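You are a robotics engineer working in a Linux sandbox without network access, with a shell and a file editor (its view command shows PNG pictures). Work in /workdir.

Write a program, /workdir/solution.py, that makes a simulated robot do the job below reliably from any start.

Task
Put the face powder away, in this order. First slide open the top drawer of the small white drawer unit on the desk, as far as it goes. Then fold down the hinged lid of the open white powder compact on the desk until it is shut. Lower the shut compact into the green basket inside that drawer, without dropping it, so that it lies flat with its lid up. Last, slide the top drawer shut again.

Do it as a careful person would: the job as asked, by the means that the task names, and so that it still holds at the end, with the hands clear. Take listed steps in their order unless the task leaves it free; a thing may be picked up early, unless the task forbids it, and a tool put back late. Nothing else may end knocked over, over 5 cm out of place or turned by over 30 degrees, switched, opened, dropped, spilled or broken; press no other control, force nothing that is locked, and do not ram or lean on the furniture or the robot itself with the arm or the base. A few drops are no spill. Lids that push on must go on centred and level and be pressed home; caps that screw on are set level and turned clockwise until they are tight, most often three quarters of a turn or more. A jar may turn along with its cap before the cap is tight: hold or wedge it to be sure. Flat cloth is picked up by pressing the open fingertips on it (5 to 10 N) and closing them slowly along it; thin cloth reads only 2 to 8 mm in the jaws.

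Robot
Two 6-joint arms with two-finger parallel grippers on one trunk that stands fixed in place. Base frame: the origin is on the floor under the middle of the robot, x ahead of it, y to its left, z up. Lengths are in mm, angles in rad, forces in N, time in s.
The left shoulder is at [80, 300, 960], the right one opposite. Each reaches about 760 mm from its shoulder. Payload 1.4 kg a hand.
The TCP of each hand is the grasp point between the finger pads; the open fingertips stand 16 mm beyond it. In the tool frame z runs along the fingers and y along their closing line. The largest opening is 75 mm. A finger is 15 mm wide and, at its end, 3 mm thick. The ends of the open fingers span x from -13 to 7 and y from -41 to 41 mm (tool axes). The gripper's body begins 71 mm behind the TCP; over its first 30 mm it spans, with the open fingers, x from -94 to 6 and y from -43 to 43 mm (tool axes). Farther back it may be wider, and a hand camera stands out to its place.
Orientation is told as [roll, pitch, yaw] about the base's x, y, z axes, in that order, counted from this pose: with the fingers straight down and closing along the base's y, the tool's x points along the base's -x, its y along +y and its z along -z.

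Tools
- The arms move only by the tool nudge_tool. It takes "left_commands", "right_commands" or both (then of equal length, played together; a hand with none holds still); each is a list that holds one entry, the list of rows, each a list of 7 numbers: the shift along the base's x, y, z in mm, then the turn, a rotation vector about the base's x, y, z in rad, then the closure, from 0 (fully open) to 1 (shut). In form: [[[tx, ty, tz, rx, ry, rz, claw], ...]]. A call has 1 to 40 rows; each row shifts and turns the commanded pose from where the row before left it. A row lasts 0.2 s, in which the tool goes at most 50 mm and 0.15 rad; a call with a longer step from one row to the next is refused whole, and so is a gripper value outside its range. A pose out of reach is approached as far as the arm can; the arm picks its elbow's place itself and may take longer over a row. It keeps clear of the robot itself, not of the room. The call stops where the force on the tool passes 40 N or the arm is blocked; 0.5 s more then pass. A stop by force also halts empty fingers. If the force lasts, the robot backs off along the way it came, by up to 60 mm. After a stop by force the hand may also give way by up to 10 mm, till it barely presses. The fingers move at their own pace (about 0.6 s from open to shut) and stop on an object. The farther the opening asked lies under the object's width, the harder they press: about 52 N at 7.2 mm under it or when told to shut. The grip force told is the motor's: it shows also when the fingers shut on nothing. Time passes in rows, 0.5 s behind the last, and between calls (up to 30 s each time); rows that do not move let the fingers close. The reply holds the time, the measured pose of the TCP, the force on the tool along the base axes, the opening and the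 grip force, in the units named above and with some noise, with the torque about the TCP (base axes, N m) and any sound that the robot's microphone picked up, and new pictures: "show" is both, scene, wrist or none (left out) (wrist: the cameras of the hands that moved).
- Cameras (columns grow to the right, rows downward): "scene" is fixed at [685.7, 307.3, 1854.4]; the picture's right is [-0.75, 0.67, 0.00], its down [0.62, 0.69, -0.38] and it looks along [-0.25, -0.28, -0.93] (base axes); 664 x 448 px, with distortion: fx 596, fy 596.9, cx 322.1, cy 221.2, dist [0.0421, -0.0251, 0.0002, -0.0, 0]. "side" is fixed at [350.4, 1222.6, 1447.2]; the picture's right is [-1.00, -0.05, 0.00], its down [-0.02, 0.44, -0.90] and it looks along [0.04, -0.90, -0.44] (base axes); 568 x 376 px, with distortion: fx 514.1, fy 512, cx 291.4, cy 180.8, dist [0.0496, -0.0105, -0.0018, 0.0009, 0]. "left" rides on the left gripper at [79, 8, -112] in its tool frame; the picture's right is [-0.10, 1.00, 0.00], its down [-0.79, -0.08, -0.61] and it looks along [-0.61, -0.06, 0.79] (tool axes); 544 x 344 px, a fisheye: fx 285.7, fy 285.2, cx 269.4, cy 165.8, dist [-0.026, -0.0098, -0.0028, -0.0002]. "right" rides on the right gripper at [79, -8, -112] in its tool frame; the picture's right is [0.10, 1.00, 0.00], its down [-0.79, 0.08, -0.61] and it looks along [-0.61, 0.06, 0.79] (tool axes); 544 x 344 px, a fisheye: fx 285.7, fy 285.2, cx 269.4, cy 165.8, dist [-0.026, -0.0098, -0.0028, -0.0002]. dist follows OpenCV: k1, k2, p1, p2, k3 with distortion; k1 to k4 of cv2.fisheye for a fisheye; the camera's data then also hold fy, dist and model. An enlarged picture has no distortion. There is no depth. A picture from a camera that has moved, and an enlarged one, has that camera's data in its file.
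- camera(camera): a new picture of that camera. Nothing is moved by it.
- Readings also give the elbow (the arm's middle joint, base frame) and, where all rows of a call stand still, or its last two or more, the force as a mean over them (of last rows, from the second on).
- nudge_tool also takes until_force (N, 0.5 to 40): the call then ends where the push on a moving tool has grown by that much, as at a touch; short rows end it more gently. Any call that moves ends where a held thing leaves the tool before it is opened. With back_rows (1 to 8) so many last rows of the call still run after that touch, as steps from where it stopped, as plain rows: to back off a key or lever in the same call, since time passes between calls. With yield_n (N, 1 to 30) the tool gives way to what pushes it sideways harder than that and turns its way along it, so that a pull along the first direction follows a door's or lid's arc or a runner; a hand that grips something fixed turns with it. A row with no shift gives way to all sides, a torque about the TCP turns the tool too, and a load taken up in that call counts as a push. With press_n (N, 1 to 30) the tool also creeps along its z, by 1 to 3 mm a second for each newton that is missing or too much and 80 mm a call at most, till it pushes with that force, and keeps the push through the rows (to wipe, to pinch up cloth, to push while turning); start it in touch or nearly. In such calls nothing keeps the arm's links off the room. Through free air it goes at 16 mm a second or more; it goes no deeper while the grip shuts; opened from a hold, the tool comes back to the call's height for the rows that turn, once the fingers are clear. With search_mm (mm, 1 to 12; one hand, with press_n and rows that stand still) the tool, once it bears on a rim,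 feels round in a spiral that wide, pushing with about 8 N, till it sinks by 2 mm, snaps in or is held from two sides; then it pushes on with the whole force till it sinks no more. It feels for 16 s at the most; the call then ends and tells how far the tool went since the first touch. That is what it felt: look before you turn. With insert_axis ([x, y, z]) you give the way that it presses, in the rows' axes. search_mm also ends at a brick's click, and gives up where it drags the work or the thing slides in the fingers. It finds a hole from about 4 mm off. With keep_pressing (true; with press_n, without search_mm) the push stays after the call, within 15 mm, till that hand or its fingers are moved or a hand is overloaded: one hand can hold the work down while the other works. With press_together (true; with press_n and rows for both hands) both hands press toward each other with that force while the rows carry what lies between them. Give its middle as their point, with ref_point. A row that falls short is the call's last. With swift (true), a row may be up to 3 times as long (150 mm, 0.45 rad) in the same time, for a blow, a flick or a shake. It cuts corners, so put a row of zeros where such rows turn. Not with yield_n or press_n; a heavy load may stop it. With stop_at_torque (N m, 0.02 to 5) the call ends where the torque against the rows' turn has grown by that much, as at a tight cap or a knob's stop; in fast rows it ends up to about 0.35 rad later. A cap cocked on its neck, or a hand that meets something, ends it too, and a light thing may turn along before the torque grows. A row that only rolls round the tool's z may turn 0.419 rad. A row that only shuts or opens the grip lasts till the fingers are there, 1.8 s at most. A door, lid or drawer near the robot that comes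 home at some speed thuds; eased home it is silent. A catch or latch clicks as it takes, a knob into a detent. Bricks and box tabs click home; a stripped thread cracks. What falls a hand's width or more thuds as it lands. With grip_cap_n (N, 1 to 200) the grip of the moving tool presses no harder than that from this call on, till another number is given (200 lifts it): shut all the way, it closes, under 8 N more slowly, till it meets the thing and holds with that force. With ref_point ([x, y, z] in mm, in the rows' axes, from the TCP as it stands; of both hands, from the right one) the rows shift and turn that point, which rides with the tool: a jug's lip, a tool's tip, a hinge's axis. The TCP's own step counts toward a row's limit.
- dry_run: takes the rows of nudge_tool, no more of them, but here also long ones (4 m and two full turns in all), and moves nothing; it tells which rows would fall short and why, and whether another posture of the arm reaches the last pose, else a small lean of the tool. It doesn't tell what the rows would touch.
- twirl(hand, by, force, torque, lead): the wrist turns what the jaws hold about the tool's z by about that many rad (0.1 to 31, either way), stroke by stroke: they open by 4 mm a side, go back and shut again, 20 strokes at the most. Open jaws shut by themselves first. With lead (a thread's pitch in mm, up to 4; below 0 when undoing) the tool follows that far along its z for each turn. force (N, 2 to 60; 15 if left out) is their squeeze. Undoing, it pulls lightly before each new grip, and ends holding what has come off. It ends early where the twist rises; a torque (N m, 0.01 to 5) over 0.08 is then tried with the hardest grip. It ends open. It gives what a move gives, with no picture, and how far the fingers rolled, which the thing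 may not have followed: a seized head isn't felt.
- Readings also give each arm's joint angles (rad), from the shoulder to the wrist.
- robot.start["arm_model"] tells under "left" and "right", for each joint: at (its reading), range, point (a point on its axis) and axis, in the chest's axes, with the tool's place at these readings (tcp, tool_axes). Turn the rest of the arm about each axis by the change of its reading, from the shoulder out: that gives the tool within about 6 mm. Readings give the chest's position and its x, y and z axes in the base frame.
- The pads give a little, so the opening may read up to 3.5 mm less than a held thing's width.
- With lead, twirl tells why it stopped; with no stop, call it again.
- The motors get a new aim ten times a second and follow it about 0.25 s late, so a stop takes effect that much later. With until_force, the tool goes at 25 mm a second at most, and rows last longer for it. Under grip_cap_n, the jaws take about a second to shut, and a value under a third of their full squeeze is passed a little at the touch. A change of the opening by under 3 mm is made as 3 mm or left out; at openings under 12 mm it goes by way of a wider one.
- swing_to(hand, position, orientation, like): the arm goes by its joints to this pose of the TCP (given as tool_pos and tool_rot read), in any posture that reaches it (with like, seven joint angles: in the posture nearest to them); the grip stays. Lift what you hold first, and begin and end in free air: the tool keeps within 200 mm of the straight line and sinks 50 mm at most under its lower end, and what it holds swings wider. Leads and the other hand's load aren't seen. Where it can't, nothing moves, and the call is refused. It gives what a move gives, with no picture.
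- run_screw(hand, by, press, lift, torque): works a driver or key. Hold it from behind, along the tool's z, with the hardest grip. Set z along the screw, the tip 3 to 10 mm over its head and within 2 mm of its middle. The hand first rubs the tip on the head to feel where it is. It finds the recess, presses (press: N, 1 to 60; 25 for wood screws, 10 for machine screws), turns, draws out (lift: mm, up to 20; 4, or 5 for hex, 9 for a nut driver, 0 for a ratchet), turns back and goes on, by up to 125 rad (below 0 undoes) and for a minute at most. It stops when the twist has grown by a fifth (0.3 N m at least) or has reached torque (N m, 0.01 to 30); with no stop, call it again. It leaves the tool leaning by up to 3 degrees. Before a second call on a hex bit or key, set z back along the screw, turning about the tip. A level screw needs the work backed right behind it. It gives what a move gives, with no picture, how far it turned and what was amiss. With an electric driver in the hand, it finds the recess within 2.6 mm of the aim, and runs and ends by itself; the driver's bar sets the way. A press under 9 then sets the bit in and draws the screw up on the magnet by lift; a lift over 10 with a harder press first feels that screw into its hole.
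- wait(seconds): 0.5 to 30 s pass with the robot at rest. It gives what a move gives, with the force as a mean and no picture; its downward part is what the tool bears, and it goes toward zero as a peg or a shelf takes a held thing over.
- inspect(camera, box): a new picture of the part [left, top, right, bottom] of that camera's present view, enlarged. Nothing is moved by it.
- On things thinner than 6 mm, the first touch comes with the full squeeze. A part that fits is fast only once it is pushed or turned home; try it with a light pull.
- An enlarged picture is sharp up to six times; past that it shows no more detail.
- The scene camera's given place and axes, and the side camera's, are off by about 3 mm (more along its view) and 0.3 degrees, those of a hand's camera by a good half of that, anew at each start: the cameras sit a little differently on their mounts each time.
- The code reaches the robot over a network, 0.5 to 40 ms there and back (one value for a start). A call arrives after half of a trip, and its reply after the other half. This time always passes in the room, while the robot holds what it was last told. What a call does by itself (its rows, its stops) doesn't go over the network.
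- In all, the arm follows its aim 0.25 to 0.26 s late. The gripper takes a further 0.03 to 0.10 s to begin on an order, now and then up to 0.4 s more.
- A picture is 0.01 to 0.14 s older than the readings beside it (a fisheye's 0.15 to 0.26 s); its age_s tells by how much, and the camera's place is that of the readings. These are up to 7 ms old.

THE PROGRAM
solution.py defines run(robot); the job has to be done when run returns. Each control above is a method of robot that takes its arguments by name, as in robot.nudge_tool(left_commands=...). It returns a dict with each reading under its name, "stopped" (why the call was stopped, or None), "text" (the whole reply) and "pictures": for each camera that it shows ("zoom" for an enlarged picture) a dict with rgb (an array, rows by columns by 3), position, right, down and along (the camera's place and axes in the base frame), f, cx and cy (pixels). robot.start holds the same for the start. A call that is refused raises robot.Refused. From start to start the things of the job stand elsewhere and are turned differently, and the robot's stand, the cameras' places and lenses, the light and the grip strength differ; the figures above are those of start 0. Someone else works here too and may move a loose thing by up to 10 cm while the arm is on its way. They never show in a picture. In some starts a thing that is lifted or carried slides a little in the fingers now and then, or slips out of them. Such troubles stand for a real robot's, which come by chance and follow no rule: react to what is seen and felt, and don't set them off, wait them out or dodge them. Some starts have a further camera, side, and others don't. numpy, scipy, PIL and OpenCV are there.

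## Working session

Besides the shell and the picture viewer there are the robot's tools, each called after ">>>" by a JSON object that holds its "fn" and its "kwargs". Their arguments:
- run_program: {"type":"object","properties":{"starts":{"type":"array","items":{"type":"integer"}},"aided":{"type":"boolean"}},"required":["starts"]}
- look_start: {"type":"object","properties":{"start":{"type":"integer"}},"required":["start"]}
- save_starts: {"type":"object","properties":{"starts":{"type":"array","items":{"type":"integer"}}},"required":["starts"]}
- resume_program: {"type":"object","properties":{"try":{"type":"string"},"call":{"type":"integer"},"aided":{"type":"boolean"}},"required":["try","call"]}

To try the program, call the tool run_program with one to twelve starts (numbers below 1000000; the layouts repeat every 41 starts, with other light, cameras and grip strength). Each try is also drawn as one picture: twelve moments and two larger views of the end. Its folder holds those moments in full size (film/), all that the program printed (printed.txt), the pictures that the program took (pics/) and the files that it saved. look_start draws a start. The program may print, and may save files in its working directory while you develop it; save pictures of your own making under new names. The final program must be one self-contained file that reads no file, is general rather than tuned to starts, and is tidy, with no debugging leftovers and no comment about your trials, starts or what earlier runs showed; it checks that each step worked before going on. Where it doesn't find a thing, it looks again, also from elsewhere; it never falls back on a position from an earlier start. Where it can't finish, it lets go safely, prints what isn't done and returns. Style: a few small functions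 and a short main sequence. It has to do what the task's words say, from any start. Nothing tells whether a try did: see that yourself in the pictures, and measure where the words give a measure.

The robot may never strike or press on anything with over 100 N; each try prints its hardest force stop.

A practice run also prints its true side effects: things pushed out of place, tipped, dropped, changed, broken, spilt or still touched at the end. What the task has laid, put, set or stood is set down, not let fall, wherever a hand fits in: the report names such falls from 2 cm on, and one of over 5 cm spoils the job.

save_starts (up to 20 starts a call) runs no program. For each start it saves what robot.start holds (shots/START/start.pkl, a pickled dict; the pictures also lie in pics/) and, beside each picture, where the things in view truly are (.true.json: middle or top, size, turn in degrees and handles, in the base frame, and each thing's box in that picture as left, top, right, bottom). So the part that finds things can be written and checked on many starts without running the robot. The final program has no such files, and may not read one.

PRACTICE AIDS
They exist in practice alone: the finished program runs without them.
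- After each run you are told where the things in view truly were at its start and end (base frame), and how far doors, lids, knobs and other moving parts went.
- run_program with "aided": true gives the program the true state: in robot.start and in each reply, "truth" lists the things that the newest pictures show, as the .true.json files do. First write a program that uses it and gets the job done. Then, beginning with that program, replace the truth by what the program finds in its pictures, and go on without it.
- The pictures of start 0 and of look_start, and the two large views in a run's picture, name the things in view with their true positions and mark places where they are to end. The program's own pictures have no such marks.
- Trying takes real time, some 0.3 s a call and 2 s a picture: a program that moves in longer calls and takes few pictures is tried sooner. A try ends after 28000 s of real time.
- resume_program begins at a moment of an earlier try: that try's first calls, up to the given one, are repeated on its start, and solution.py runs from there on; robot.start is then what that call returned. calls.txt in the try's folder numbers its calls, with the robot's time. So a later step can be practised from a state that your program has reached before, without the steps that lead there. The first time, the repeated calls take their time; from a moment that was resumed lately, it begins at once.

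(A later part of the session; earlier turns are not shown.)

```bash
cd /workdir; cat dev/build.py; cat dev/p1_base.py dev/p2_vision.py
```

```text
import sys,re
src=''
for f in('p1_base','p2_vision','p3_plan','p4_task'):
    t=re.sub(r'^from p\d_\w+ import \*\n','\n\n',open(f'/workdir/dev/{f}.py').read()); src+=t
if 'final' not in sys.argv:
    src+='''

_run = run
def run(robot):
    import sys; sys.path.insert(0, '/workdir/dev')
    from wrap import Logged
    robot = Logged(robot); robot.watch(View, dict(COMPACT=COMPACT, UNIT=UNIT, BASKET=BASKET))
    try: _run(robot)
    finally: robot.dump()
'''
open('/workdir/solution.py','w').write(src); compile(src,'s','exec'); print(len(src.splitlines()),'lines')
"""Put the powder compact away: open the top drawer, shut the compact, lay it in the green basket, shut the drawer.

Things are found by drawing a model of them and matching it with the hand cameras' pictures.
Lengths are in mm, angles in rad, and all places are in the robot's base frame.
"""
from collections import namedtuple

import cv2
import numpy as np
from numpy.linalg import norm
from scipy.optimize import least_squares
from scipy.spatial.transform import Rotation

X, Y, Z = np.eye(3)
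DOWN = np.diag([-1.0, 1.0, -1.0])
DEG = np.pi / 180
DESK = 720.0
HANDLE = DESK + 234         # height of the top drawer's handle
FLOOR = HANDLE - 32         # height of the basket's floor in that drawer
TRAVEL = 320                # how far that drawer comes out
FOLDED = 27 * DEG           # the lid is folded this far; pressing a steeper one squeezes the compact away
OVERHANG = 15               # how far the middle of the carried compact lies ahead of the TCP

# A thing as a hand sees it: its place and heading, its lid's angle, and the tilt that the hand's reading is off by.
Thing = namedtuple("Thing", "at yaw lid tilt score evidence", defaults=(0.0, 0 * Z, 0.0, 0.0))


class Failed(Exception):
    """A step cannot be finished."""


# ---------------------------------------------------------------- geometry

def unit(vector):
    return vector / (norm(vector, axis=-1, keepdims=True) + 1e-9)


def dot(a, b):
    return np.sum(a * b, axis=-1)


def turn(angle, axis):
    return Rotation.from_rotvec(np.multiply.outer(angle, axis)).as_matrix()


def heading(yaw):
    return turn(yaw, Z)[..., 0]


def bearing(vector):
    return np.arctan2(vector[..., 1], vector[..., 0])


def wrap(angle, period=2 * np.pi):
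    return (angle + period / 2) % period - period / 2


def leaning(yaw, lean, roll=0.0):
    """Tool axes with the fingers swung from straight down toward the heading yaw."""
    return turn(yaw, Z) @ turn(-lean, Y) @ DOWN @ turn(roll, Z)


def grid(*values):
    """Every combination of the values, as one flat array for each."""
    return [axis.ravel() for axis in np.meshgrid(*values, indexing="ij")]


def box(low, high):
    """The faces of a box (top, bottom, front, back, left, right), each anticlockwise from outside."""
    corners = np.column_stack(grid(*zip(low, high))).astype(float)
    return corners[[[1, 5, 7, 3], [0, 2, 6, 4], [4, 6, 7, 5], [0, 1, 3, 2], [2, 3, 7, 6], [0, 4, 5, 1]]]


def outside(points, low, high):
    """Signed distance of points from a box."""
    beyond = np.maximum(np.subtract(low, points), points - high)
    return norm(np.maximum(beyond, 0), axis=-1) + np.minimum(beyond.max(-1), 0)


def finger(side, gap):
    """Points on the edges of one finger, in tool axes."""
    z = np.linspace(-58, 16, 9)
    front = np.interp(z, [-58, -35, -15, 0, 16], [-94, -55, -33, -22, -13])
    thick = np.interp(z, [-58, -35, -15, 0, 16], [27, 18, 10, 6, 3])
    return np.vstack([np.column_stack([7 + (front - 7) * share, side * (gap / 2 + thick * layer), z])
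                      for share in (0, 0.5, 1) for layer in (0, 1)])


def grasp_height(lean):
    """How far the TCP stands over the fingertips' lowest corner."""
    return 16 * np.cos(lean) + 7 * np.sin(lean)


# ---------------------------------------------------------------- the hands

class Hand:
    """One arm: its latest readings and its moves."""

    def __init__(self, robot, name):
        self.robot, self.name, self.claw, self.heard = robot, name, 0.0, ""
        self.base = np.add(robot.start["chest position"], [60, 300 if name == "left" else -300, 0])
        self.strain = 0 * Z     # how far the commands have run ahead of the hand since this was last cleared
        self.trail = []         # the shifts and turns commanded since this was last cleared
        self.level = None       # while it carries the shut compact: the lean at which that is level
        self.read(robot.start)

    def read(self, reply):
        self.at = np.array(reply[self.name + "_tool_pos"])
        self.axes = Rotation.from_euler("xyz", reply[self.name + "_tool_rot"]).as_matrix() @ DOWN
        self.gap, self.force = reply[self.name + "_finger_gap"], np.array(reply[self.name + "_force"])
        self.stopped = reply["stopped"]
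        self.heard += reply.get("heard", "")
        return reply

    def nudge(self, shift=0 * Z, spin=0 * Z, gap=None, pace=35, **options):
        """Shift and turn the commanded pose, at most pace mm a row."""
        if gap is not None:
            self.claw, self.level = 1 - gap / 75, None
        count = int(np.clip(np.ceil(max(norm(shift) / pace, norm(spin) / min(pace / 200, 0.13))), 1, 40))
        row, aim = [float(value) for value in (*shift / count, *spin / count, self.claw)], self.at + self.strain + shift
        reply = self.read(self.robot.nudge_tool(**{self.name + "_commands": [[row] * count]}, **options))
        self.trail.append((shift, spin))
        self.strain = 0 * Z if self.stopped or "out of reach" in reply["text"] else aim - self.at
        return reply

    def go(self, at, axes=None, within=None, tries=4, **options):
        """Move to a pose; the soft joints need corrections to come within a few mm of it."""
        axes = self.axes if axes is None else axes
        for _ in range(tries):
            self.nudge(at - self.at, Rotation.from_matrix(axes @ self.axes.T).as_rotvec(), **options)
            if self.stopped or self.force[2] > 10 or within is None or norm(at - self.at) < within:
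                break

    def retrace(self):
        """Go back the way that the commands came."""
        for shift, spin in self.trail[::-1]:
            self.nudge(-shift, -spin, pace=12)

    def grip(self, force):
        """Shut the fingers and tell the width of what they hold."""
        self.strain = 0 * Z
        self.nudge(gap=0, grip_cap_n=force)
        self.nudge()
        return self.gap

    def carries(self):
        return self.level is not None and self.gap > 50

    def bearing_to(self, place):
        return bearing(place - self.base)
from p1_base import *
# ---------------------------------------------------------------- what things look like
# A model is a list of (faces, shade), painted in order; x points to the thing's front.
# Its first part outlines what is compared; a part without a shade (a mirror) is left out.

def compact_model(lid):
    def swung(faces):
        return faces @ turn(-lid, Y).T + [-30, 0, 8]
    back = np.interp(lid, [45 * DEG, 100 * DEG], [1, 0.4])
    return [(np.vstack([box((-39, -39, -3), (39, 39, 14)), swung(box((0, -39, -7), (69, 39, 11)))]), 0),
            (box((-30, -30, 0), (30, 30, 8)), 1), (box((-22, -23, 8), (22, 23, 8))[:1], 0.25),
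            (swung(box((0, -30, 0), (60, 30, 4))), 1), (swung(box((8, -23, 0), (53, 23, 0))[1:2]), 0.3),
            (swung(box((9, -19, 0), (48, 19, 0))[1:2]), None),
            (swung(box((0, -30, 4), (60, 30, 4))[:1]), back), (swung(box((0, 8, 4), (60, 30, 4))[:1]), back - 0.75)]


def unit_model(_):
    def strip(depth, half, low, high):
        return box((depth, -half, low), (depth, half, high))[2:3]
    parts = [(strip(-33, 160, -146, 66), 1)]
    for z in (-96, 0):
        parts += [(strip(-33, 148, z - 37, z + 44), 0), (strip(-28, 127, z - 33, z + 26), 0.45),
                  (strip(-24, 141, z + 25, z + 32), 0.9), (strip(-27, 24, z + 9, z + 22), 0.7),
                  (strip(0, 38, z - 2, z + 4), 0.9)]
    return parts


def basket_model(_):
    angles = np.arange(12) // 3 * 90 * DEG + np.arange(12) % 3 * 45 * DEG
    middles = np.repeat([[1, 1, 0], [-1, 1, 0], [-1, -1, 0], [1, -1, 0]], 3, axis=0)
    rim = middles * [46.5, 63.5, 0] + 16 * heading(angles) + 54 * Z
    foot = middles * [42, 57.5, 0] + 10 * heading(angles)
    walls = np.stack([foot, np.roll(foot, -1, 0), np.roll(rim, -1, 0), rim], axis=1)
    return [(box((-80, -97, -5), (80, 97, 62)), 0), (walls, 0.75), (walls[:, ::-1], 0.75),
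            (box((-52, -67, 0), (52, 67, 0))[:1], 1)]


def whiteness(red, green, blue):
    """High on white in any light; low on wood, powder and strong colours."""
    return np.minimum(blue - red, 0.25) - 2 * np.maximum(green - red - 0.2, 0)


def paleness(*colours):
    return np.min(colours, axis=0) - np.max(colours, axis=0)


def brightness(red, green, blue):
    return red + green + blue


def greenness(red, green, blue):
    return np.clip(green - np.maximum(red, blue) + 0.3 * (green - red), 0, 0.3)


NOTHING = Thing(0 * Z, 0.0)
Kind = namedtuple("Kind", "model feature level middle radius grain")
COMPACT = Kind(compact_model, whiteness, DESK, np.array([-10, 0, 20]), 70, 14)
STOWED = COMPACT._replace(model=lambda _: compact_model(0), feature=paleness, level=FLOOR)
UNIT = Kind(unit_model, brightness, HANDLE, np.array([-30, 0, -40]), 180, 14)
BASKET = Kind(basket_model, greenness, FLOOR, np.array([0, 0, 35]), 125, 30)


# ---------------------------------------------------------------- finding them

def paint(parts, axes, origin, rays, soft):
    """The shades that rays from the camera meet on a model, and how far it covers them."""
    image, cover = np.zeros(len(rays), np.float32), None
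    for faces, shade in parts:
        corners = faces @ axes.T + origin
        edges = unit(np.cross(np.roll(corners, -1, 1), corners))
        edges = edges[dot(edges[:, 0], corners[:, 2]) > 0].astype(np.float32)
        inside = np.clip(0.5 + edges @ rays.T / np.float32(soft), 0, 1)
        across = np.maximum(inside[:, :2] + inside[:, 2:] - 1, 0)
        share = np.minimum((across[:, 0] * across[:, 1]).sum(0), 1)
        if shade is None:
            cover *= 1 - share
        else:
            image += share * (shade - image)
            cover = share if cover is None else cover
    return image, cover


def detail(image, weight, sigma):
    """An image without its slow changes, which come from the light."""
    weight = weight.astype(np.float32)
    return (image - cv2.GaussianBlur(image * weight, (0, 0), sigma) / (cv2.GaussianBlur(weight, (0, 0), sigma) + 1e-6)) * weight


def alike(one, other, within):
    return (norm(one.at - other.at) < within and abs(wrap(one.yaw - other.yaw)) < within * DEG
            and abs(one.lid - other.lid) < 45 * DEG)


class View:
    """A new picture from a hand's camera, its brightest part taken as white and the hand itself blanked out."""

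    def __init__(self, hand, screens=()):
        self.picture = picture = hand.nudge(show="wrist")["pictures"][hand.name]
        self.eye, self.tool = np.array(picture["position"]), hand.at
        rgb = np.log(picture["rgb"].astype(np.float32) + 6)
        self.rgb = rgb - np.median(rgb[rgb.sum(2) >= np.percentile(rgb.sum(2), 99)], axis=0)
        rows, columns = np.indices(rgb.shape[:2])
        hidden = (np.hypot(columns - picture["cx"], rows - picture["cy"]) > 0.93 * picture["f"]).astype(np.uint8)
        parts = [np.column_stack(grid([-94, -45, 4], np.linspace(-1, 1, 7) * max(50, hand.gap / 2 + 30), [-66, -85]))]
        parts += [finger(side, hand.gap).reshape(6, 9, 3)[:, first:first + 4].reshape(-1, 3)
                  for side in (-1, 1) for first in (0, 3, 6)]
        if hand.carries():
            load = box((-34, -31, -3), (34, 31, 15)).reshape(-1, 3) + [OVERHANG, 0, -grasp_height(hand.level)]
            parts.append(load @ leaning(0, hand.level))
        for points in [part @ hand.axes.T + hand.at for part in parts] + list(screens):
            cv2.fillConvexPoly(hidden, cv2.convexHull(self.pixels(points - self.eye).astype(np.int32)), 1)
        self.known = 1 - cv2.dilate(hidden, np.ones((11, 11))).astype(np.float32)

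    def pixels(self, rays):
        x, y, z = np.array([self.picture[key] for key in ("right", "down", "along")]) @ rays.T
        off = np.hypot(x, y) + 1e-9
        angle = np.minimum(np.arctan2(off, z), 1.3)
        scale = angle * np.polyval([*self.picture["dist"][::-1], 1], angle ** 2) / off
        return np.column_stack([self.picture["cx"] + self.picture["f"] * x * scale,
                                self.picture["cy"] + self.picture["fy"] * y * scale]).astype(np.float32)

    def shows(self, places):
        """Whether a small thing at each of the places would be in plain view."""
        corners = places[:, None] + box((-45, -45, 0), (45, 45, 50))[:2].reshape(-1, 3)
        where = self.pixels(corners.reshape(-1, 3) - self.eye).reshape(len(places), -1, 2)
        return cv2.remap(self.known, where, None, cv2.INTER_NEAREST).all(1)

    def patch(self, kind, middle, half, pitch, blur):
        """Rays through a square round a place, pitch mm apart; what they see; where that is known; its softness."""
        sight = middle - self.eye
        right = unit(np.cross(self.picture["down"], sight))
        steps = np.arange(-half, half + 1) * pitch
        rays = sight + steps[:, None] * right + steps[:, None, None] * unit(np.cross(sight, right))
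        where = self.pixels(rays.reshape(-1, 3)).reshape(len(steps), -1, 2)
        sigma = blur * pitch / norm(sight) * self.picture["f"]
        seen = kind.feature(*cv2.split(self.rgb)) * self.known
        seen, known = (cv2.remap(cv2.GaussianBlur(layer, (0, 0), sigma), where, None, cv2.INTER_LINEAR)
                       for layer in (seen, self.known))
        return rays, seen / (known + 1e-3), known > 0.7, np.hypot(3 * sigma, 3) / self.picture["f"]

    def search(self, kind, places, yaws, lids=(0,), rolls=(0,), tries=6):
        """The best match of a model near any of the places."""
        pitch, found = kind.radius / 18, []
        for place in places:
            rays, seen, known, soft = self.patch(kind, place + kind.middle * Z, 28, pitch, 0.7)
            seen = detail(seen, known, kind.grain / pitch)
            if seen[14:-14, 14:-14].max() < 0.04:
                continue
            inner = unit(rays[10:-10, 10:-10]).reshape(-1, 3).astype(np.float32)
            layers = [known * seen ** power for power in range(3)]
            for yaw, lid, roll in zip(*grid(yaws, lids, rolls)):
                tilt = roll * heading(yaw)
                drawn, cover = (layer.reshape(37, 37) for layer in
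                                paint(kind.model(lid), turn(1, tilt) @ turn(yaw, Z), place - self.eye, inner, soft))
                drawn = detail(drawn, cover, kind.grain / pitch)
                both, in_seen, in_drawn = (cv2.matchTemplate(layers[i], cover * drawn ** (2 - i), cv2.TM_CCORR)
                                           for i in (1, 2, 0))
                evidence = (np.maximum(both, 0) ** 2 / (np.abs(in_seen * in_drawn) + 0.02)) ** 2 * in_drawn
                row, column = np.unravel_index(evidence.argmax(), evidence.shape)
                at = place + rays[row + 18, column + 18] - rays[28, 28]
                found.append(Thing(self.tool + (at - self.tool) @ turn(1, tilt), yaw, lid, tilt, 0, evidence.max()))
        best = []
        for thing in sorted(found, key=lambda thing: -thing.evidence):
            if len(best) < tries and not any(alike(thing, other, 30) for other in best):
                best.append(thing)
        return max((self.fit(kind, thing) for thing in best), key=lambda thing: thing.evidence, default=NOTHING)

    def follow(self, kind, thing):
        """Find a thing again near where it was."""
        found = self.fit(kind, thing)
        if found.score < 0.92:
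            spread = np.array([-12, 0, 12]) * DEG
            lids = thing.lid + spread if thing.lid else [0]
            found = max(found, self.search(kind, [thing.at], thing.yaw + spread, lids, tries=2), key=lambda thing: thing.evidence)
        return found

    def fit(self, kind, thing):
        """Refine a guess. The thing stands upright, so a tilt in the picture is the error of the hand's reading."""
        state = np.r_[self.tool + turn(1, thing.tilt) @ (thing.at - self.tool), thing.yaw, thing.lid, thing.tilt[:2]]
        steps = np.array([3, 3, 3, 0.05, 0.1, 0.05, 0.05])

        def told(state):
            tilt = np.append(state[5:], 0)
            return Thing(self.tool + (state[:3] - self.tool) @ turn(1, tilt), state[3], state[4], tilt)

        def drawn(state, rays):
            axes = turn(1, np.append(state[5:], 0)) @ turn(state[3], Z)
            return paint(kind.model(state[4]), axes, state[:3] - self.eye, rays, soft)

        def pattern(state):
            image = np.zeros(used.shape, np.float32)
            image[used] = drawn(state, rays[used])[0]
            return detail(image, used, kind.grain / pitch)[used]

        def misfit(change):
            trial = state + (change - 10) * steps
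            doubts = np.r_[(told(trial).at[2] - kind.level) / 8, trial[5:] / (3 * DEG)]
            return np.r_[25 * (unit(pattern(trial)) - seen), doubts, (change - 10) / 15]

        for half in (20, 45):
            pitch = kind.radius / half
            rays, seen, known, soft = self.patch(kind, state[:3] + turn(state[3], Z) @ kind.middle, half, pitch, 0.6)
            rays = unit(rays).astype(np.float32)
            covered = drawn(state, rays.reshape(-1, 3))[1].reshape(known.shape) > 0.5
            used = known & covered
            if used.sum() < 60:
                return NOTHING
            seen = unit(detail(seen, used, kind.grain / pitch)[used])
            result = least_squares(misfit, np.full(7, 10.0), diff_step=0.005, max_nfev=15, ftol=2e-3)
            state = state + (result.x - 10) * steps
        score = max(0, 1 - result.cost / 25 ** 2)
        evidence = score ** 4 * norm(pattern(state) * pitch) ** 2 * used.sum() / covered.sum()
        return told(state)._replace(score=score, evidence=evidence)
```

```bash
cd /workdir; cat dev/p3_plan.py
```

```text
from p2_vision import *
# ---------------------------------------------------------------- planning the left arm's poses
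# These functions take arrays of tool poses: at (n, 3) and axes (n, 3, 3).

HAND_BALLS = np.array([[x, y, -86, 17] for x in (-85, -45, -5) for y in (-35, 35)]
                      + [[-44, 0, -120, 33], [-44, 0, -160, 33], [20, 4, -116, 9], [50, 6, -117, 9], [86, 9, -121, 19]])


def carried(points, at, axes):
    return at[:, None] + points @ axes.swapaxes(1, 2)


def seen_from(thing, points):
    """Points in a thing's own level frame; heights stay as they are."""
    return (points - thing.at * [1, 1, 0]) @ turn(thing.yaw, Z)


def posture(hand, at, axes):
    """How far the joints are from their limits (as mm), and balls (x, y, z, radius) that enclose hand and forearm."""
    wrist = at + axes @ [-44, 0, -166.7]
    radial = unit((wrist - hand.base) * [1, 1, 0])
    side = np.cross(Z, radial)
    link = unit(axes[..., 2] - dot(axes[..., 2], side)[:, None] * side)
    front, joint, shoulder = np.cross(link, side), wrist - 73.8 * link, hand.base + 20 * radial
    reach = norm(joint - shoulder, axis=1)
    pitch = np.arctan2(joint[:, 2] - shoulder[:, 2], dot(joint - shoulder, radial))
    bend = np.arccos(np.minimum(reach / 516, 1))
    elbow = shoulder + 264 * (np.cos(pitch + bend)[:, None] * radial + np.sin(pitch + bend)[:, None] * Z)
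    flex = pitch - bend - np.arctan2(link[:, 2], dot(link, radial)) - 13.8 * DEG
    roll = np.arccos(np.clip(-dot(axes[..., 0], front), -1, 1))
    spare = np.min([516 - reach, reach - 100, 250 * (88 * DEG - abs(flex)), 150 * (118 * DEG - roll),
                    250 * (pitch + bend + 28 * DEG), 250 * (0.95 - abs(dot(axes[..., 2], side)))], axis=0)
    arm = np.stack([wrist + 50 * front] + [joint + share * (elbow - joint) for share in (0, 0.25, 0.5, 0.75)], axis=1)
    centres = np.concatenate([carried(HAND_BALLS[:, :3], at, axes), arm], axis=1)
    return spare, centres, np.r_[HAND_BALLS[:, 3], 40, 40, 32, 32, 32]


def room(hand, at, axes, drawer, gap=40):
    """The least distance of the arm from its limits, the desk, the open drawers and the robot's trunk."""
    spare, centres, radii = posture(hand, at, axes)
    over_desk = (centres[..., 2] - radii).min(1) - DESK
    tips = carried(np.vstack([finger(-1, gap), finger(1, gap)])[::2], at, axes)
    points, radii = np.concatenate([centres, tips], axis=1), np.r_[radii, np.zeros(tips.shape[1])]
    local = seen_from(drawer, points)
    clear = np.min([outside(local, (-700, -145, 0), (-22, 145, HANDLE + 33)),
                    outside(local, (-30, -50, 0), (4, 50, HANDLE + 5)),
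                    outside(local, (-700, 165, 0), (-130, 400, HANDLE + 110)),
                    outside(points - hand.base, (-200, -800, -160), (110, 132, -97))], axis=0)
    return np.min([spare + 10, over_desk, (clear - radii).min(1)], axis=0)


def cheapest(cost, space, wanted=30, least=-5):
    """The index of the best candidate, given what each costs and how much room it leaves."""
    best = np.argmin(cost + np.maximum(wanted - space, 0) ** 2 / 8)
    if space[best] < least:
        raise Failed("the arm has no room to work there")
    return best


def between(start, end, shares):
    spin = Rotation.from_matrix(end[1] @ start[1].T).as_rotvec()
    return start[0] + np.outer(shares, end[0] - start[0]), turn(shares, spin) @ start[1]


def travel(hand, at, axes, drawer, **options):
    """Move through free air: straight if that is clear, else by a point in front of the drawer."""
    start, end = (hand.at, hand.axes), (at, axes)
    ahead = work_spot(hand, drawer) * [1, 1, 0]
    places = [ahead + (DESK + height) * Z for height in (170, 250, 330)]
    places += [pose[0] * [1, 1, 0] + out * heading(drawer.yaw) + max(at[2], hand.at[2]) * Z
               for pose in (start, end) for out in (0, 70)]
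    stances = [hand.axes, axes, leaning(0, 15 * DEG), leaning(-20 * DEG, 45 * DEG)]
    routes = [[end]] + [[(place, stance), end] for place in places for stance in stances]
    spaces, lengths = [], []
    for route in routes:
        legs = [between(a, b, np.linspace(0.1, 0.9, 7)) for a, b in zip([start] + route, route)]
        spaces.append(room(hand, *map(np.concatenate, zip(*legs)), drawer, hand.gap).min())
        lengths.append(sum(norm(b[0] - a[0]) + 100 * norm(b[1] - a[1]) for a, b in zip([start] + route, route)))
    for pose in routes[cheapest(np.array(lengths) / 20, np.array(spaces), least=-np.inf)]:
        hand.go(*pose, **options)


def work_spot(hand, drawer):
    """The place on the desk in front of the open drawer where the arm has room on all sides."""
    arc = hand.base * [1, 1, 0] + 365 * heading(np.arange(-45, 46) * DEG) + DESK * Z
    return arc[np.argmin(abs(seen_from(drawer, arc)[:, 0] - 175))]


def look_at(hand, target, distance, drawer, screens=()):
    """Bring the camera to where it sees a place from as steeply above as it can."""
    swing, lean, roll, aside, far = grid(np.array([-20, 0, 20]) * DEG, np.arange(0, 61, 10) * DEG,
                                         np.arange(-100, 101, 25) * DEG, [-0.5, 0, 0.5], np.array([0.85, 1, 1.15]))
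    axes = leaning(hand.bearing_to(target) + swing, lean, roll)
    sight = unit(np.column_stack([np.full_like(aside, -0.38), aside, np.full_like(aside, 0.92)]))
    at = target - dot(axes, ([79, 8, -112] + sight * (far * distance)[:, None])[:, None])
    slant = np.arccos(-dot(axes[:, 2], sight)) / DEG
    cost = np.maximum(slant, 15) + 60 * abs(far - 1) + 12 * abs(aside) + 5 * norm(axes - hand.axes, axis=(1, 2))
    best = cheapest(cost, room(hand, at, axes, drawer, 75), 40)
    travel(hand, at[best], axes[best], drawer, gap=None if hand.carries() else 75)
    return View(hand, screens)


def lid_pose(hinge, yaw, lid, side, lean, reach=48):
    """The tool pose that pinches the lid by its faces, reach mm from the hinge."""
    frame = turn(yaw, Z) @ turn(-lid, Y)
    pinch = turn(side * 90 * DEG, X) @ turn(-90 * DEG, Y) @ turn(-lean, Y)
    return hinge + frame @ [reach, 0, 2], frame @ pinch


def hinge_of(compact):
    return compact.at + turn(compact.yaw, Z) @ [-30, 0, 8]


def plan_pinch(hand, compact, drawer):
    """Choose the way round and the leans for pinching the lid: (lid angle, side, lean)."""
    lid, side, lean = grid(np.arange(40, 121, 5) * DEG, [-1, 1], np.arange(-15, 46, 5) * DEG)
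    axes = lid_pose(0, compact.yaw, lid, side, lean)[1]
    at = np.tile(lid_pose(hinge_of(compact), compact.yaw, compact.lid, 1, 0)[0], (len(lid), 1))
    space = np.minimum(room(hand, at, axes, drawer), room(hand, at - 55 * axes[..., 2], axes, drawer))
    best = cheapest((0.7 * abs(lid - compact.lid + 5 * DEG) + 0.5 * abs(lean)) / DEG, space)
    return lid[best], side[best], lean[best]


def plan_carry(hand, compact, drawer, side, lean):
    """Tool poses that bring the pinched compact to the work spot, turn it and fold it; and if they fold it fully."""
    share, spot = np.linspace(0, 1, 7), work_spot(hand, drawer) + (compact.at[2] - DESK) * Z
    lids, start = np.arange(compact.lid, FOLDED, -14 * DEG), hinge_of(compact)
    plans, costs, spaces = [], [], []
    for aslant, way_round, late in zip(*grid(np.array([20, 33, 45]) * DEG, [0, 1], [1, 2, 3])):
        swing = wrap(hand.bearing_to(spot) + np.pi + side * aslant - compact.yaw)
        swing -= way_round * np.copysign(2 * np.pi, swing)
        end = hinge_of(Thing(spot, compact.yaw + swing))
        hinges = start + np.outer(np.minimum(1.5 * share, 1), end - start) + 14 * Z
        carry = lid_pose(hinges, compact.yaw + swing * share ** late, np.full(7, compact.lid), side, lean)
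        fold = lid_pose(end, compact.yaw + swing, np.append(lids, FOLDED), side, lean)
        space = room(hand, *fold, drawer, 4)
        count = max(1, np.cumprod(space > 8).sum())
        plans.append((list(zip(*carry)) + list(zip(*fold))[:count], count == len(space)))
        costs.append(abs(swing) + 20 * (count < len(space)))
        spaces.append(min(room(hand, *carry, drawer, 4)[1:].min(), space[:count].min() + 10))
    return plans[cheapest(np.array(costs), np.array(spaces))]


def from_wall(points, half, corner, top, thick):
    """Distance of points from the wall of an open box with rounded corners."""
    beyond = abs(points[..., :2]) - half + corner
    across = abs(norm(np.maximum(beyond, 0), axis=-1) + np.minimum(beyond.max(-1), 0) - corner) - thick
    above = points[..., 2] - top
    return np.hypot(np.maximum(across, 0), np.maximum(above, 0)) + np.minimum(np.maximum(across, above), 0)


def room_in_basket(hand, at, axes, basket, drawer):
    """The least distance of the arm from its limits and from the walls of basket and drawer."""
    spare, centres, radii = posture(hand, at, axes)
    tips = carried(np.vstack([finger(side, 66).reshape(6, 9, 3)[[1, 5], 1:] for side in (-1, 1)]).reshape(-1, 3), at, axes)
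    local = seen_from(basket, tips)
    taper = np.clip((basket.at[2] + 54 - local[..., 2:]) / 6, 0, 9)
    in_basket = from_wall(local, [61, 78] - taper, 16, basket.at[2] + 54, 2).min(1)
    local = seen_from(drawer, np.concatenate([centres, tips], axis=1))
    in_drawer = np.minimum(from_wall(local + [228, 0, 0], [200, 137], 20, basket.at[2] + 64, 6),
                           outside(local, (-30, -42, 0), (4, 42, basket.at[2] + 36))) - np.r_[radii, np.zeros(tips.shape[1])]
    return np.min([1.5 * spare + 4, in_basket + 8, in_drawer.min(1)], axis=0)


def plan_landing(hand, basket, drawer, yaws=None):
    """Where and how the compact is set down in the basket: (TCP, heading, lean)."""
    yaws = hand.bearing_to(basket.at) + np.arange(-40, 41, 5) * DEG if yaws is None else yaws
    level = hand.level or 32 * DEG
    yaw, lean, x, y = grid(yaws, level + np.arange(-12, 13, 3) * DEG, np.arange(-20, 21, 4), np.arange(-35, 36, 5))
    middle = basket.at + np.column_stack([x, y, 0 * x]) @ turn(basket.yaw, Z).T
    spread = 32 * (abs(np.cos(yaw - basket.yaw)) + abs(np.sin(yaw - basket.yaw)))
    on_floor = np.minimum(52 - abs(x), 67 - abs(y)) - spread
    yaw, lean, middle, on_floor = (values[on_floor > 0] for values in (yaw, lean, middle, on_floor))
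    at = middle - OVERHANG * heading(yaw) + np.outer(grasp_height(lean), Z)
    space = np.minimum(room_in_basket(hand, at, leaning(yaw, lean), basket, drawer), on_floor + 8)
    best = cheapest(abs(lean - level) / DEG * (0.5 if hand.level else 0.1), space, 22)
    return at[best], yaw[best], lean[best]


def plan_descent(hand, at, yaw, lean):
    """Tool poses from a view of the basket down to the landing; higher up the hand has to lean more to reach."""
    path = []
    for rise, back in ((88, 45), (66, 0), (40, 0), (18, 0)):
        point, leans = at + rise * Z - back * heading(yaw), lean + np.arange(0, 31, 2) * DEG
        spare = posture(hand, np.tile(point, (len(leans), 1)), leaning(yaw, leans))[0]
        path.append((point, leaning(yaw, leans[np.argmax(np.minimum(spare, 4 + rise / 10))])))
    return path + [(at, leaning(yaw, lean))]
```

```bash
cd /workdir; cat dev/p4_task.py
```

```text
from p3_plan import *
# ---------------------------------------------------------------- the drawer (right hand)

def facing_drawer(yaw):
    """Level fingers, one over the other, turned so that the camera looks squarely at a front that faces yaw."""
    return leaning(yaw - 147 * DEG, 90 * DEG, 90 * DEG)


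def find_handle(hand):
    """Find the shut top drawer, looking from one place after another."""
    for x, y, yaw in ((470, -20, 135), (450, -120, 135), (500, 60, 135), (470, -20, 160), (500, 40, 110)):
        hand.go(np.array([x, y, HANDLE + 25]), facing_drawer(yaw * DEG), gap=75)
        view = View(hand)
        ahead, aside = grid(np.arange(230, 480, 45), [-70, 0, 70])
        places = view.eye * [1, 1, 0] - np.column_stack([ahead, aside, 0 * ahead]) @ turn(yaw * DEG, Z).T + HANDLE * Z
        found = view.search(UNIT, places, (yaw + np.array([-10, 10])) * DEG, rolls=np.array([-6, 0, 6]) * DEG)
        if found.score > 0.62 and found.evidence > 280:
            hand.go(found.at + 110 * heading(found.yaw), facing_drawer(found.yaw))
            found = View(hand).fit(UNIT, found)
            if found.score > 0.6:
                return found
    raise Failed("the drawer unit was not found")


def take_handle(hand, handle, axes):
    """Put the fingers over and under the bar and shut them; reach farther if they meet nothing."""
    out = heading(handle.yaw)
    hand.go(handle.at + 40 * out, axes, within=4, gap=50)
    for depth in (5, 20, 45, 70):
        hand.go(handle.at - depth * out, axes, within=7, pace=10)
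        if 3 < hand.grip(200) < 13:
            return
        hand.nudge(gap=50)
    raise Failed("the fingers did not get hold of the handle")


def slide(hand, way, length):
    """Slide the held drawer till it stands at its stop, and let go. Tells where the handle is, and the way it went."""
    start, stuck = hand.at, 0.0
    while stuck < (2 if norm(hand.force) > 20 else 30) and hand.gap > 3 and not hand.stopped:
        before, went, lag = hand.at, norm(hand.at - start), hand.strain @ way
        if went > 60:
            way = unit((hand.at - start) * [1, 1, 0])
        step = np.clip(length - 15 - went - lag, 5, 60)
        hand.nudge(way * (lag + step) - hand.strain, pace=step / 7)
        moved = (hand.at - before) @ way
        stuck = stuck + step - moved if moved < step / 2 and went > 60 else 0.0
    hand.nudge(way * min(hand.strain @ way, 8) - hand.strain, pace=10)
    end = hand.at
    hand.nudge(gap=50)
    return end, way


def open_drawer(hand):
    """Pull the top drawer out to its stop. Tells the handle's place when shut and when open."""
    hand.go(np.array([400, -250, HANDLE + 55]), leaning(5 * DEG, 40 * DEG, 20 * DEG))
    shut = find_handle(hand)
    axes = turn(1, shut.tilt) @ facing_drawer(shut.yaw)
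    handle = shut
    for _ in range(3):
        take_handle(hand, handle, axes)
        if handle is shut:
            shut = shut._replace(at=hand.at)
        end, way = slide(hand, heading(handle.yaw), TRAVEL - norm(hand.at - shut.at))
        handle = shut._replace(at=end, yaw=bearing(way))
        hand.go(end + 55 * way, axes, pace=15)
        if norm(end - shut.at) > TRAVEL - 15:
            for pose in way_clear(handle):
                hand.go(*pose)
            return shut, handle
    raise Failed("the drawer does not come out all the way")


def shut_drawer(hand, shut, handle):
    """Push the drawer home."""
    axes = turn(1, shut.tilt) @ facing_drawer(shut.yaw)
    for pose in way_clear(handle)[::-1]:
        hand.go(*pose, gap=50)
    hand.go(handle.at + 55 * heading(handle.yaw), axes)
    for _ in range(3):
        take_handle(hand, handle, axes)
        end = slide(hand, -heading(handle.yaw), norm(hand.at - shut.at))[0]
        handle = handle._replace(at=end)
        hand.go(end + 110 * heading(handle.yaw), axes, pace=20)
        if (end - shut.at) @ heading(handle.yaw) < 8:
            return
    raise Failed("the drawer does not go home")


def way_clear(handle):
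    """Poses that lead the right hand from the open drawer's handle out of the left hand's way."""
    return [(handle.at + 55 * heading(handle.yaw) + 110 * Z, leaning(10 * DEG, 60 * DEG, 60 * DEG)),
            (np.array([320, -360, HANDLE + 80]), leaning(0, 20 * DEG))]


# ---------------------------------------------------------------- the compact (left hand)

def find_compact(hand, drawer, near):
    """Search the desk, first at near and then where no look has reached yet, till a close look shows the compact."""
    x, y = grid(np.arange(-210, 211, 70), np.arange(-280, 211, 70))
    places = work_spot(hand, drawer) + np.column_stack([x, y, 0 * x])
    places = places[seen_from(drawer, places)[:, 0] > -45]
    aim, looks = near, np.zeros(len(places))
    for _ in range(14):
        for distance in (320, 290, 270):
            view = look_at(hand, aim, distance, drawer)
            found = view.search(COMPACT, places, np.arange(0, 360, 20) * DEG, np.array([0, 45, 100]) * DEG)
            if found.score > 0.8 and found.evidence > 330 and norm(found.at - aim) < 50:
                return found
            looks += view.shows(places) | (norm(places - aim, axis=1) < 35)
            if found.evidence < 200:
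                break
            aim = found.at
        aim = places[np.argmin(250 * looks + norm(places - near, axis=1))]
    raise Failed("the compact was not found")


def close_in(hand, compact, pose, offsets, **options):
    """Go to pose(compact) by way of the offsets, looking at each. Tells None, with the hand raised, if it has moved."""
    for offset in offsets:
        at, axes = pose(compact)
        hand.go(at + offset, turn(1, compact.tilt) @ axes, within=3, pace=15 if offset.any() else 7, **options)
        seen = View(hand).follow(COMPACT, compact)
        if seen.score < 0.7 or not alike(seen, compact, 30 if offset.any() else 10):
            hand.go(hand.at + offsets[0] - offset + 10 * Z, pace=15)
            return None
        compact = seen
    return compact


def holds(hand, compact, force, least, most):
    """Shut the fingers on the compact. Tells how it shows in them, or None if they don't have it as planned."""
    if least < hand.grip(force) < most:
        seen = View(hand).follow(COMPACT, compact)
        return seen if seen.score > 0.65 and alike(seen, compact, 16) else None


def fold_lid(hand, compact, drawer):
    """Pinch the lid, bring the compact to the work spot and fold the lid down. Tells whether that went all the way."""
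    lid, side, lean = plan_pinch(hand, compact, drawer)

    def pose(compact):
        at = lid_pose(hinge_of(compact), compact.yaw, compact.lid, 1, 0)[0]
        return at, lid_pose(0, compact.yaw, lid, side, lean)[1]

    at, axes = pose(compact)
    travel(hand, at - 55 * axes[:, 2], axes, drawer)
    compact = close_in(hand, compact, pose, [-55 * axes[:, 2], 0 * Z], gap=45)
    if not compact:
        return False
    shift = 48 * (np.cos(compact.lid) - np.cos(lid)) * heading(compact.yaw)
    pinched, folded = compact._replace(at=compact.at + shift, lid=lid), False
    if holds(hand, pinched, 20, 1, 7):
        path, folded = plan_carry(hand, pinched, drawer, side, lean)
        for at, axes in path + path[-1:]:
            hand.go(at, axes, pace=18)
            if hand.stopped or hand.gap < 1:
                folded = False
                break
    hand.nudge(gap=12)
    hand.go(hand.at - 45 * hand.axes[:, 2] + 5 * Z, pace=15)
    hand.go(hand.at + 40 * Z)
    return folded


def press_lid(hand, compact, drawer):
    """Press the lid home with the shut fingertips. Tells whether its catch holds."""
    yaw, lean = grid(hand.bearing_to(compact.at) + np.arange(-60, 61, 15) * DEG, np.array([12, 20, 30]) * DEG)

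    def spot(compact, reach):
        return hinge_of(compact) + turn(compact.yaw, Z) @ [reach, 0, 21]

    space = room(hand, np.tile(spot(compact, 48), (len(yaw), 1)), leaning(yaw, lean), drawer)
    best = cheapest((lean + 0.2 * abs(wrap(yaw - compact.yaw - np.pi))) / DEG, space)
    axes = leaning(yaw[best], lean[best])
    travel(hand, spot(compact, 40) + 65 * Z, axes, drawer)
    compact = close_in(hand, compact, lambda seen: (spot(seen, 40), axes), [65 * Z], gap=75)
    if not compact:
        return False
    hand.go(spot(compact, 48 - 14 * np.sin(compact.lid)) + (12 + 55 * np.sin(compact.lid)) * Z, within=3, gap=0, grip_cap_n=40)
    hand.heard, hand.strain = "", 0 * Z
    hand.go(spot(compact, 48), pace=5)
    while "click" not in hand.heard and hand.force[2] < 31 and hand.strain[2] > -90 and not hand.stopped:
        if hand.at[2] < spot(compact, 48)[2] - 5 and hand.force[2] < 8:
            break
        hand.nudge(-6 * Z, pace=3)
    hand.nudge(60 * Z - hand.strain, pace=20)
    hand.nudge(gap=75)
    shut = compact._replace(lid=0.0)
    seen = View(hand).follow(COMPACT, shut)
    return "click" in hand.heard or seen.score > 0.8 and alike(seen, shut, 12)


def shut_compact(hand, drawer, near, latched=False):
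    """Find the compact and work on its lid till that is latched. Tells where the compact then lies."""
    folded = False
    for _ in range(12):
        compact = find_compact(hand, drawer, near)
        near = compact.at
        if compact.lid > FOLDED + (20 if folded else 11) * DEG:
            folded, latched = fold_lid(hand, compact, drawer), False
            near = (hand.at + 60 * hand.axes[:, 2]) * [1, 1, 0] + DESK * Z
        elif compact.lid > 12 * DEG or not latched:
            latched = press_lid(hand, compact, drawer)
        else:
            return compact
    raise Failed("the lid does not shut")


def pick_up(hand, compact, drawer, lean):
    """Take the shut compact by two sides, leaning as in the basket. Tells the height at which it felt the desk."""
    quarter = np.arange(4) * 90 * DEG

    def pose(compact, quarter):
        yaw = compact.yaw + quarter
        return compact.at - OVERHANG * heading(yaw) + grasp_height(lean) * Z, leaning(yaw, lean)

    quarter = quarter[cheapest(abs(wrap(compact.yaw + quarter - hand.bearing_to(compact.at))) / DEG / 5,
                               room(hand, *pose(compact, quarter), drawer, 75), 20)]
    at, axes = pose(compact, quarter)
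    travel(hand, at + 65 * Z, axes, drawer, gap=75)
    compact = close_in(hand, compact, lambda seen: pose(seen, quarter), [65 * Z, 22 * Z, 0 * Z])
    if not compact:
        return None
    hand.strain = 0 * Z
    while hand.force[2] < 8 and hand.strain[2] > -6 and hand.at[2] > compact.at[2]:
        hand.nudge(-4 * Z, pace=4)
    desk = hand.at[2] - grasp_height(lean)
    if holds(hand, compact, 30, 54, 63):
        hand.level = lean
    else:
        hand.nudge(gap=75)
    hand.go(hand.at + 55 * Z, pace=12)
    return desk


# ---------------------------------------------------------------- the basket (left hand)

def front_wall(drawer, top):
    """Pieces of the open drawer's front, to blank out in pictures."""
    return [box((-36, y, top - 76), (-20, y + 50, top)).reshape(-1, 3) @ turn(drawer.yaw, Z).T + drawer.at * [1, 1, 0]
            for y in range(-150, 150, 50)]


def find_basket(hand, drawer):
    """Look down into the open drawer till the green basket shows plainly."""
    x, y = grid([-220, -155, -90], [-60, 0, 60])
    places = np.column_stack([x, y, FLOOR + 0 * x]) @ turn(drawer.yaw, Z).T + drawer.at * [1, 1, 0]
    aim = places[4] + 35 * heading(drawer.yaw) + 30 * Z
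    for attempt in range(4):
        found = look_at(hand, aim, 270 + 25 * attempt, drawer).search(BASKET, places, np.arange(0, 180, 15) * DEG)
        if found.score > 0.8:
            return found
        aim = (found.at if found.score > 0.5 else places[2 * attempt]) + 30 * Z
    raise Failed("the green basket was not found")


def glimpse(hand, basket, drawer):
    """Matches of the basket from close by. It is half hidden there, so several guesses are tried."""
    floor, (x, y) = basket.at[2], grid([-16, 0], [-16, 0, 16])
    views = [View(hand, front_wall(drawer, floor + wall)) for wall in (52, 64, 76)]
    guesses = basket.at + np.column_stack([x, y, 0 * x]) @ turn(drawer.yaw, Z).T
    fits = [view.fit(BASKET._replace(level=floor), basket._replace(at=at)) for view in views for at in guesses]
    return [seen for seen in fits if seen.score > 0.75 and alike(seen, basket, 40)]


def hover(hand, basket, drawer, floor):
    """Carry the compact to just before the basket. Tells where the basket shows from there, and the landing."""
    before = NOTHING
    for _ in range(4):
        basket = Thing(np.append(basket.at[:2], floor), basket.yaw)
        at, yaw, lean = plan_landing(hand, basket, drawer)
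        travel(hand, *plan_descent(hand, at, yaw, lean)[0], drawer, pace=25)
        fits = glimpse(hand, basket, drawer)
        if len(fits) > 8 or norm(basket.at - before.at) < 25 or not hand.carries():
            x, y, turned = np.median([(*seen.at[:2], seen.yaw) for seen in fits or [basket]], axis=0)
            basket = Thing(np.array([x, y, floor]), turned)
            return basket, plan_landing(hand, basket, drawer, yaw + np.array([-5, 0, 5]) * DEG)
        before, basket = basket, find_basket(hand, drawer)
    raise Failed("the green basket does not stay where it is")


def lower(hand, path):
    """Follow the path down, let go at its end and come back. Tells where the camera was if the hand is held up."""
    hand.go(*path[1], within=4, tries=2, pace=8)
    hand.trail, held_up = [], None
    for at, axes in path[2:]:
        hand.go(at, axes, within=4, tries=2, pace=8)
        if hand.stopped or hand.at[2] > at[2] + 16 or not hand.carries():
            held_up = hand.at + hand.axes @ HAND_BALLS[-1, :3]
            break
    else:
        hand.nudge(-7 * Z, pace=3)
        hand.nudge(gap=68)
    hand.retrace()
    hand.go(*path[1], within=6, tries=3, pace=12)
    hand.go(*path[0], pace=12)
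    return held_up


def lay_down(hand, basket, drawer, floor):
    """Lay the carried compact on the basket's floor. Tells where the basket is."""
    for _ in range(5):
        basket, landing = hover(hand, basket, drawer, floor)
        camera = lower(hand, plan_descent(hand, *landing))
        if not hand.carries():
            return basket
        off_wall = seen_from(drawer, camera)[0] + 28
        if abs(off_wall) < 40:
            drawer = drawer._replace(at=drawer.at + 0.7 * off_wall * heading(drawer.yaw))
        basket = find_basket(hand, drawer)
    raise Failed("the hand does not get down into the basket")


def lies_in_basket(hand, basket, drawer):
    """Look whether the compact lies shut and flat, lid up, with the green basket round it."""
    x, y = grid([-35, 35], [-35, 35])
    for distance, deeper in ((240, 0), (260, 35), (290, -25)):
        aim = basket.at + 30 * Z - deeper * heading(drawer.yaw)
        view = look_at(hand, aim, distance, drawer, front_wall(drawer, FLOOR + 64))
        compact = view.search(STOWED, basket.at + np.column_stack([x, y, 0 * x]), np.arange(0, 360, 20) * DEG)
        if compact.score > 0.7 and compact.evidence > 120:
            _, green, known, _ = view.patch(BASKET, view.tool + turn(1, compact.tilt) @ (compact.at - view.tool), 12, 4, 1)
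            ring = known & (abs(np.hypot(*np.indices(known.shape) - 12) - 11.5) < 1)
            if np.sum(green[ring] > 0.1) > 0.5 * ring.sum():
                return True
    return False


def stow(hand, compact, basket, drawer):
    """Put the shut compact in the basket; if it gets away, find it on the desk and begin again."""
    for _ in range(6):
        desk = pick_up(hand, compact, drawer, plan_landing(hand, basket, drawer)[2])
        lifted = hand.level is not None
        if hand.carries():
            basket = lay_down(hand, basket, drawer, desk + FLOOR + 2 - DESK)
            if lies_in_basket(hand, basket, drawer):
                return
        compact = shut_compact(hand, drawer, compact.at, latched=not lifted)
    raise Failed("the compact does not stay in the fingers")


# ---------------------------------------------------------------- the job

def let_go(hand, drawer):
    """Put back on the desk what the hand carries, and open it."""
    if hand.carries():
        spot = work_spot(hand, drawer)
        at, axes = spot + grasp_height(hand.level) * Z, leaning(hand.bearing_to(spot), hand.level)
        travel(hand, at + 50 * Z, axes, drawer)
        hand.go(at - 5 * Z, within=8, tries=2, pace=6)
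    if hand.claw == 1:
        hand.nudge(gap=75 if hand.gap > 20 else 25)
        hand.go(hand.at - 60 * hand.axes[:, 2], pace=15)


def run(robot):
    left, right = Hand(robot, "left"), Hand(robot, "right")
    aside = np.array([290, 480, HANDLE + 50]), leaning(20 * DEG, 10 * DEG)
    steps, drawer = ["open the drawer", "shut the compact", "lay it in the basket", "shut the drawer"], None
    try:
        left.go(*aside)
        shut, handle = open_drawer(right)
        drawer = handle._replace(at=handle.at - 8 * heading(handle.yaw))
        steps.pop(0)
        basket = find_basket(left, drawer)
        compact = shut_compact(left, drawer, work_spot(left, drawer) - 30 * (X + Y))
        steps.pop(0)
        stow(left, compact, basket, drawer)
        steps.pop(0)
        travel(left, *aside, drawer)
        shut_drawer(right, shut, handle)
    except (Failed, robot.Refused) as error:
        print(f"Not done: {', '.join(steps)} ({error})")
        for hand in (left, right):
            let_go(hand, drawer)
```

```bash
cd /workdir; cat dev/sm.py; ls runs/020_start64; sed -n 125,185p runs/020_start64/trace.txt | cut -c1-260
```

```text
import sys,re,glob,numpy as np
for d in sorted(sum([glob.glob(f'/workdir/runs/{a}*') for a in sys.argv[1:]],[]),key=lambda d:(d.split('_start')[0],int(d.split('_start')[1]))):
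    L=open(d+'/trace.txt').read().splitlines(); print('==',d.split('/')[-1],open(d+'/printed.txt').read().strip()[:200])
    last=None; prev=''; o=[]
    for i,l in enumerate(L):
        m=re.search(r'B\[(-?\d+),(-?\d+)\] y(-?\d+)',l)
        if m:
            b=np.array([int(x) for x in m.groups()]); n=l.split()[:2]
            if last is not None and np.abs(b-last).max()>6: o.append(f'B{(b-last).tolist()} between {prev} and {" ".join(n)}')
            last=b; prev=' '.join(n)
        if 'fit BASKET' in l:
            if o and o[-1].startswith('nf'): o[-1]='nf%d'%(int(o[-1][2:])+1)
            else: o.append('nf1')
        elif 'BASKET' in l or (i and 'lies_in' in L[i-1]):
            w=l.split(); o.append(f'{w[1][0]}{w[2][0]}{w[3]}{w[4]}{w[5] if w[2][0]=="C" else ""} {w[-2]} {w[-1]}')
        if '!stopped' in l or '!left' in l or '!right' in l or 'thud' in l or '!the ' in l: o.append('!'+' '.join(l.split()[:2])+' '+re.sub(r'!stops so far[^!]*','',l[l.index('!'):])[:70])
    tags=[l.split()[1] for l in L if '=' not in l[:8]]
    print('  pinches',sum(t=='fold_lid/holds' for t in tags),'presses',sum('press_lid/travel'==t for t in tags),'picks',sum('pick_up/holds'==t for t in tags),'looks',sum('find_compact/look_at'==t for t in tags),'minscore',min([float(re.search(r' s(\d\.\d+)',l).group(1)) for l in L if 'follow COMPACT' in l] or [9]))
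    print('  '+' | '.join(o))
calls.txt
film
film.png
fits.pkl
log.pkl
pics
printed.txt
solution.py
trace.txt
      = fit BASKET [636,50,920] y119 L-0 tilt[0.6 0.6] s0.85 e103
      = fit BASKET [635,50,920] y119 L0 tilt[0.9 0.6] s0.85 e103
      = fit BASKET [636,50,920] y119 L0 tilt[0.6 0.6] s0.85 e106
      = fit BASKET [590,103,912] y137 L-0 tilt[-8.6 -7.9] s0.79 e38
      = fit BASKET [635,50,920] y119 L-0 tilt[0.8 0.5] s0.85 e102
      = fit BASKET [635,50,920] y119 L-0 tilt[0.7 0.5] s0.85 e103
      = fit BASKET [629,56,919] y118 L0 tilt[ 0.8 -0.6] s0.88 e20
      = fit BASKET [626,77,918] y120 L0 tilt[-1.4  1.6] s0.85 e19
      = fit BASKET [630,55,919] y118 L0 tilt[ 0.8 -0.2] s0.84 e26
      = fit BASKET [620,86,918] y120 L-0 tilt[-2.1  1. ] s0.85 e9
      = fit BASKET [625,79,918] y120 L0 tilt[-1.6  1.6] s0.85 e19
      = fit BASKET [631,55,919] y118 L0 tilt[ 0.8 -0.2] s0.84 e26
109 lay_down/lower t178 d[33,-28,-24] p[637,84,1001] F[3,0,1] g59  
110 lay_down/lower t180 d[1,0,-26] p[639,84,976] F[1,0,1] g59  
111 lay_down/lower t181 d[0,0,-23] p[641,83,958] F[-8,3,-2] g59  
112 lay_down/lower t182 d[-3,1,-6] p[640,84,952] F[-7,2,-2] g59  
113 lay_down/lower t183 d[-1,1,-17] p[644,82,947] F[-8,2,-1] g59  
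114 lay_down/lower t184 d[-5,3,-12] p[645,81,944] F[-10,3,1] g59  
115 lay_down/lower t185 d[0,0,-7] p[648,80,942] F[0,-1,5] g59  
116 lay_down/lower t186 d[0,0,0] p[646,81,941] F[4,0,6] g68  
117 lower/retrace t187 d[0,0,0] p[646,81,941] F[4,-1,6] g68  
118 lower/retrace t187 d[0,0,7] p[640,83,935] F[-9,2,0] g68  
119 lower/retrace t188 d[5,-3,12] p[642,82,936] F[-6,1,0] g68  
120 lower/retrace t189 d[1,-1,17] p[637,82,940] F[-12,4,-4] g68  
121 lower/retrace t190 d[3,-1,6] p[639,82,940] F[8,-2,1] g68  
122 lower/retrace t191 d[0,0,23] p[640,81,963] F[14,-4,2] g68  
123 lower/retrace t192 d[-1,0,26] p[639,82,988] F[6,-3,0] g68  
124 lay_down/lower t193 d[-1,2,13] p[638,84,1002] F[-8,2,-5] g68  
125 lay_down/lower t195 d[-31,33,20] p[610,115,1025] F[10,-3,4] g68  
126 look_at/travel t196 d[-49,50,55] p[563,166,1082] F[4,0,3] g75  
127 look_at/travel t199 d[59,-123,-3] p[616,46,1089] F[-6,4,-2] g75  
128 lies_in_basket/look_at t199 d[0,0,0] p[616,46,1089] F[-2,1,0] g75   D308 C[646,74,926] y136 t0 L-0 B[628,71] y-55
      = search COMPACT [650,80,918] y135 L0 tilt[-0.1  0.3] s0.94 e450
129 travel t205 d[-326,435,-85] p[291,478,998] F[-3,-4,-3] g75  
130 shut_drawer t206 d[-1,-1,12] p[320,-361,1035] F[1,2,-1] g50  
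131 shut_drawer t210 d[163,542,23] p[482,178,1066] F[-6,-11,-5] g50  
132 shut_drawer t212 d[0,3,-118] p[485,182,943] F[-4,-10,3] g50  
133 shut_drawer/take_handle t212 d[8,-12,4] p[489,176,944] F[-2,-3,1] g50  
134 shut_drawer/take_handle t213 d[4,-5,3] p[494,169,942] F[2,2,-2] g50  
135 shut_drawer/take_handle t214 d[-1,2,6] p[494,170,945] F[3,6,-3] g50  
136 shut_drawer/take_handle t216 d[30,-32,2] p[523,140,945] F[5,8,-3] g50  
137 take_handle/grip t217 d[0,0,0] p[523,140,947] F[2,3,0] g7  
138 take_handle/grip t217 d[0,0,0] p[523,140,947] F[2,4,0] g7  
139 shut_drawer/slide t220 d[42,-43,2] p[553,112,946] F[-2,1,0] g0 !stopped in row 8 (right hand): the held thing left the tool; the commanded pose is now the measured one 
140 shut_drawer/slide t221 d[0,0,0] p[553,113,946] F[0,0,0] g0  
141 shut_drawer/slide t222 d[0,0,0] p[553,113,946] F[0,1,-1] g50  
142 shut_drawer t224 d[-77,79,0] p[478,189,954] F[-5,-10,2] g50  
143 shut_drawer/take_handle t224 d[47,-48,-8] p[523,142,927] F[5,7,-4] g50  
144 shut_drawer/take_handle t225 d[2,-1,19] p[524,142,945] F[4,5,-5] g50  
145 shut_drawer/take_handle t227 d[32,-33,1] p[558,112,948] F[4,6,-3] g50  
146 take_handle/grip t228 d[0,0,0] p[558,112,947] F[2,4,0] g8  
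147 take_handle/grip t229 d[0,0,0] p[558,112,947] F[1,3,0] g8  
148 shut_drawer/slide t231 d[42,-43,-2] p[590,79,946] F[-2,3,0] g8  
149 shut_drawer/slide t233 d[42,-43,-1] p[631,36,945] F[-11,-4,-1] g8  
150 shut_drawer/slide t235 d[41,-44,-1] p[671,-6,944] F[-10,-2,0] g8  
151 shut_drawer/slide t237 d[42,-43,-1] p[716,-51,944] F[-12,-2,0] g8  
152 shut_drawer/slide t239 d[17,-16,0] p[733,-68,944] F[-11,-3,1] g8  
153 shut_drawer/slide t241 d[4,-3,0] p[737,-73,944] F[-15,-3,2] g8  
154 shut_drawer/slide t244 d[4,-4,0] p[742,-77,944] F[-10,-2,1] g8  
155 shut_drawer/slide t246 d[4,-4,0] p[742,-78,944] F[-15,-3,1] g8  
156 shut_drawer/slide t248 d[3,-4,0] p[744,-79,944] F[-27,-7,2] g8  
```

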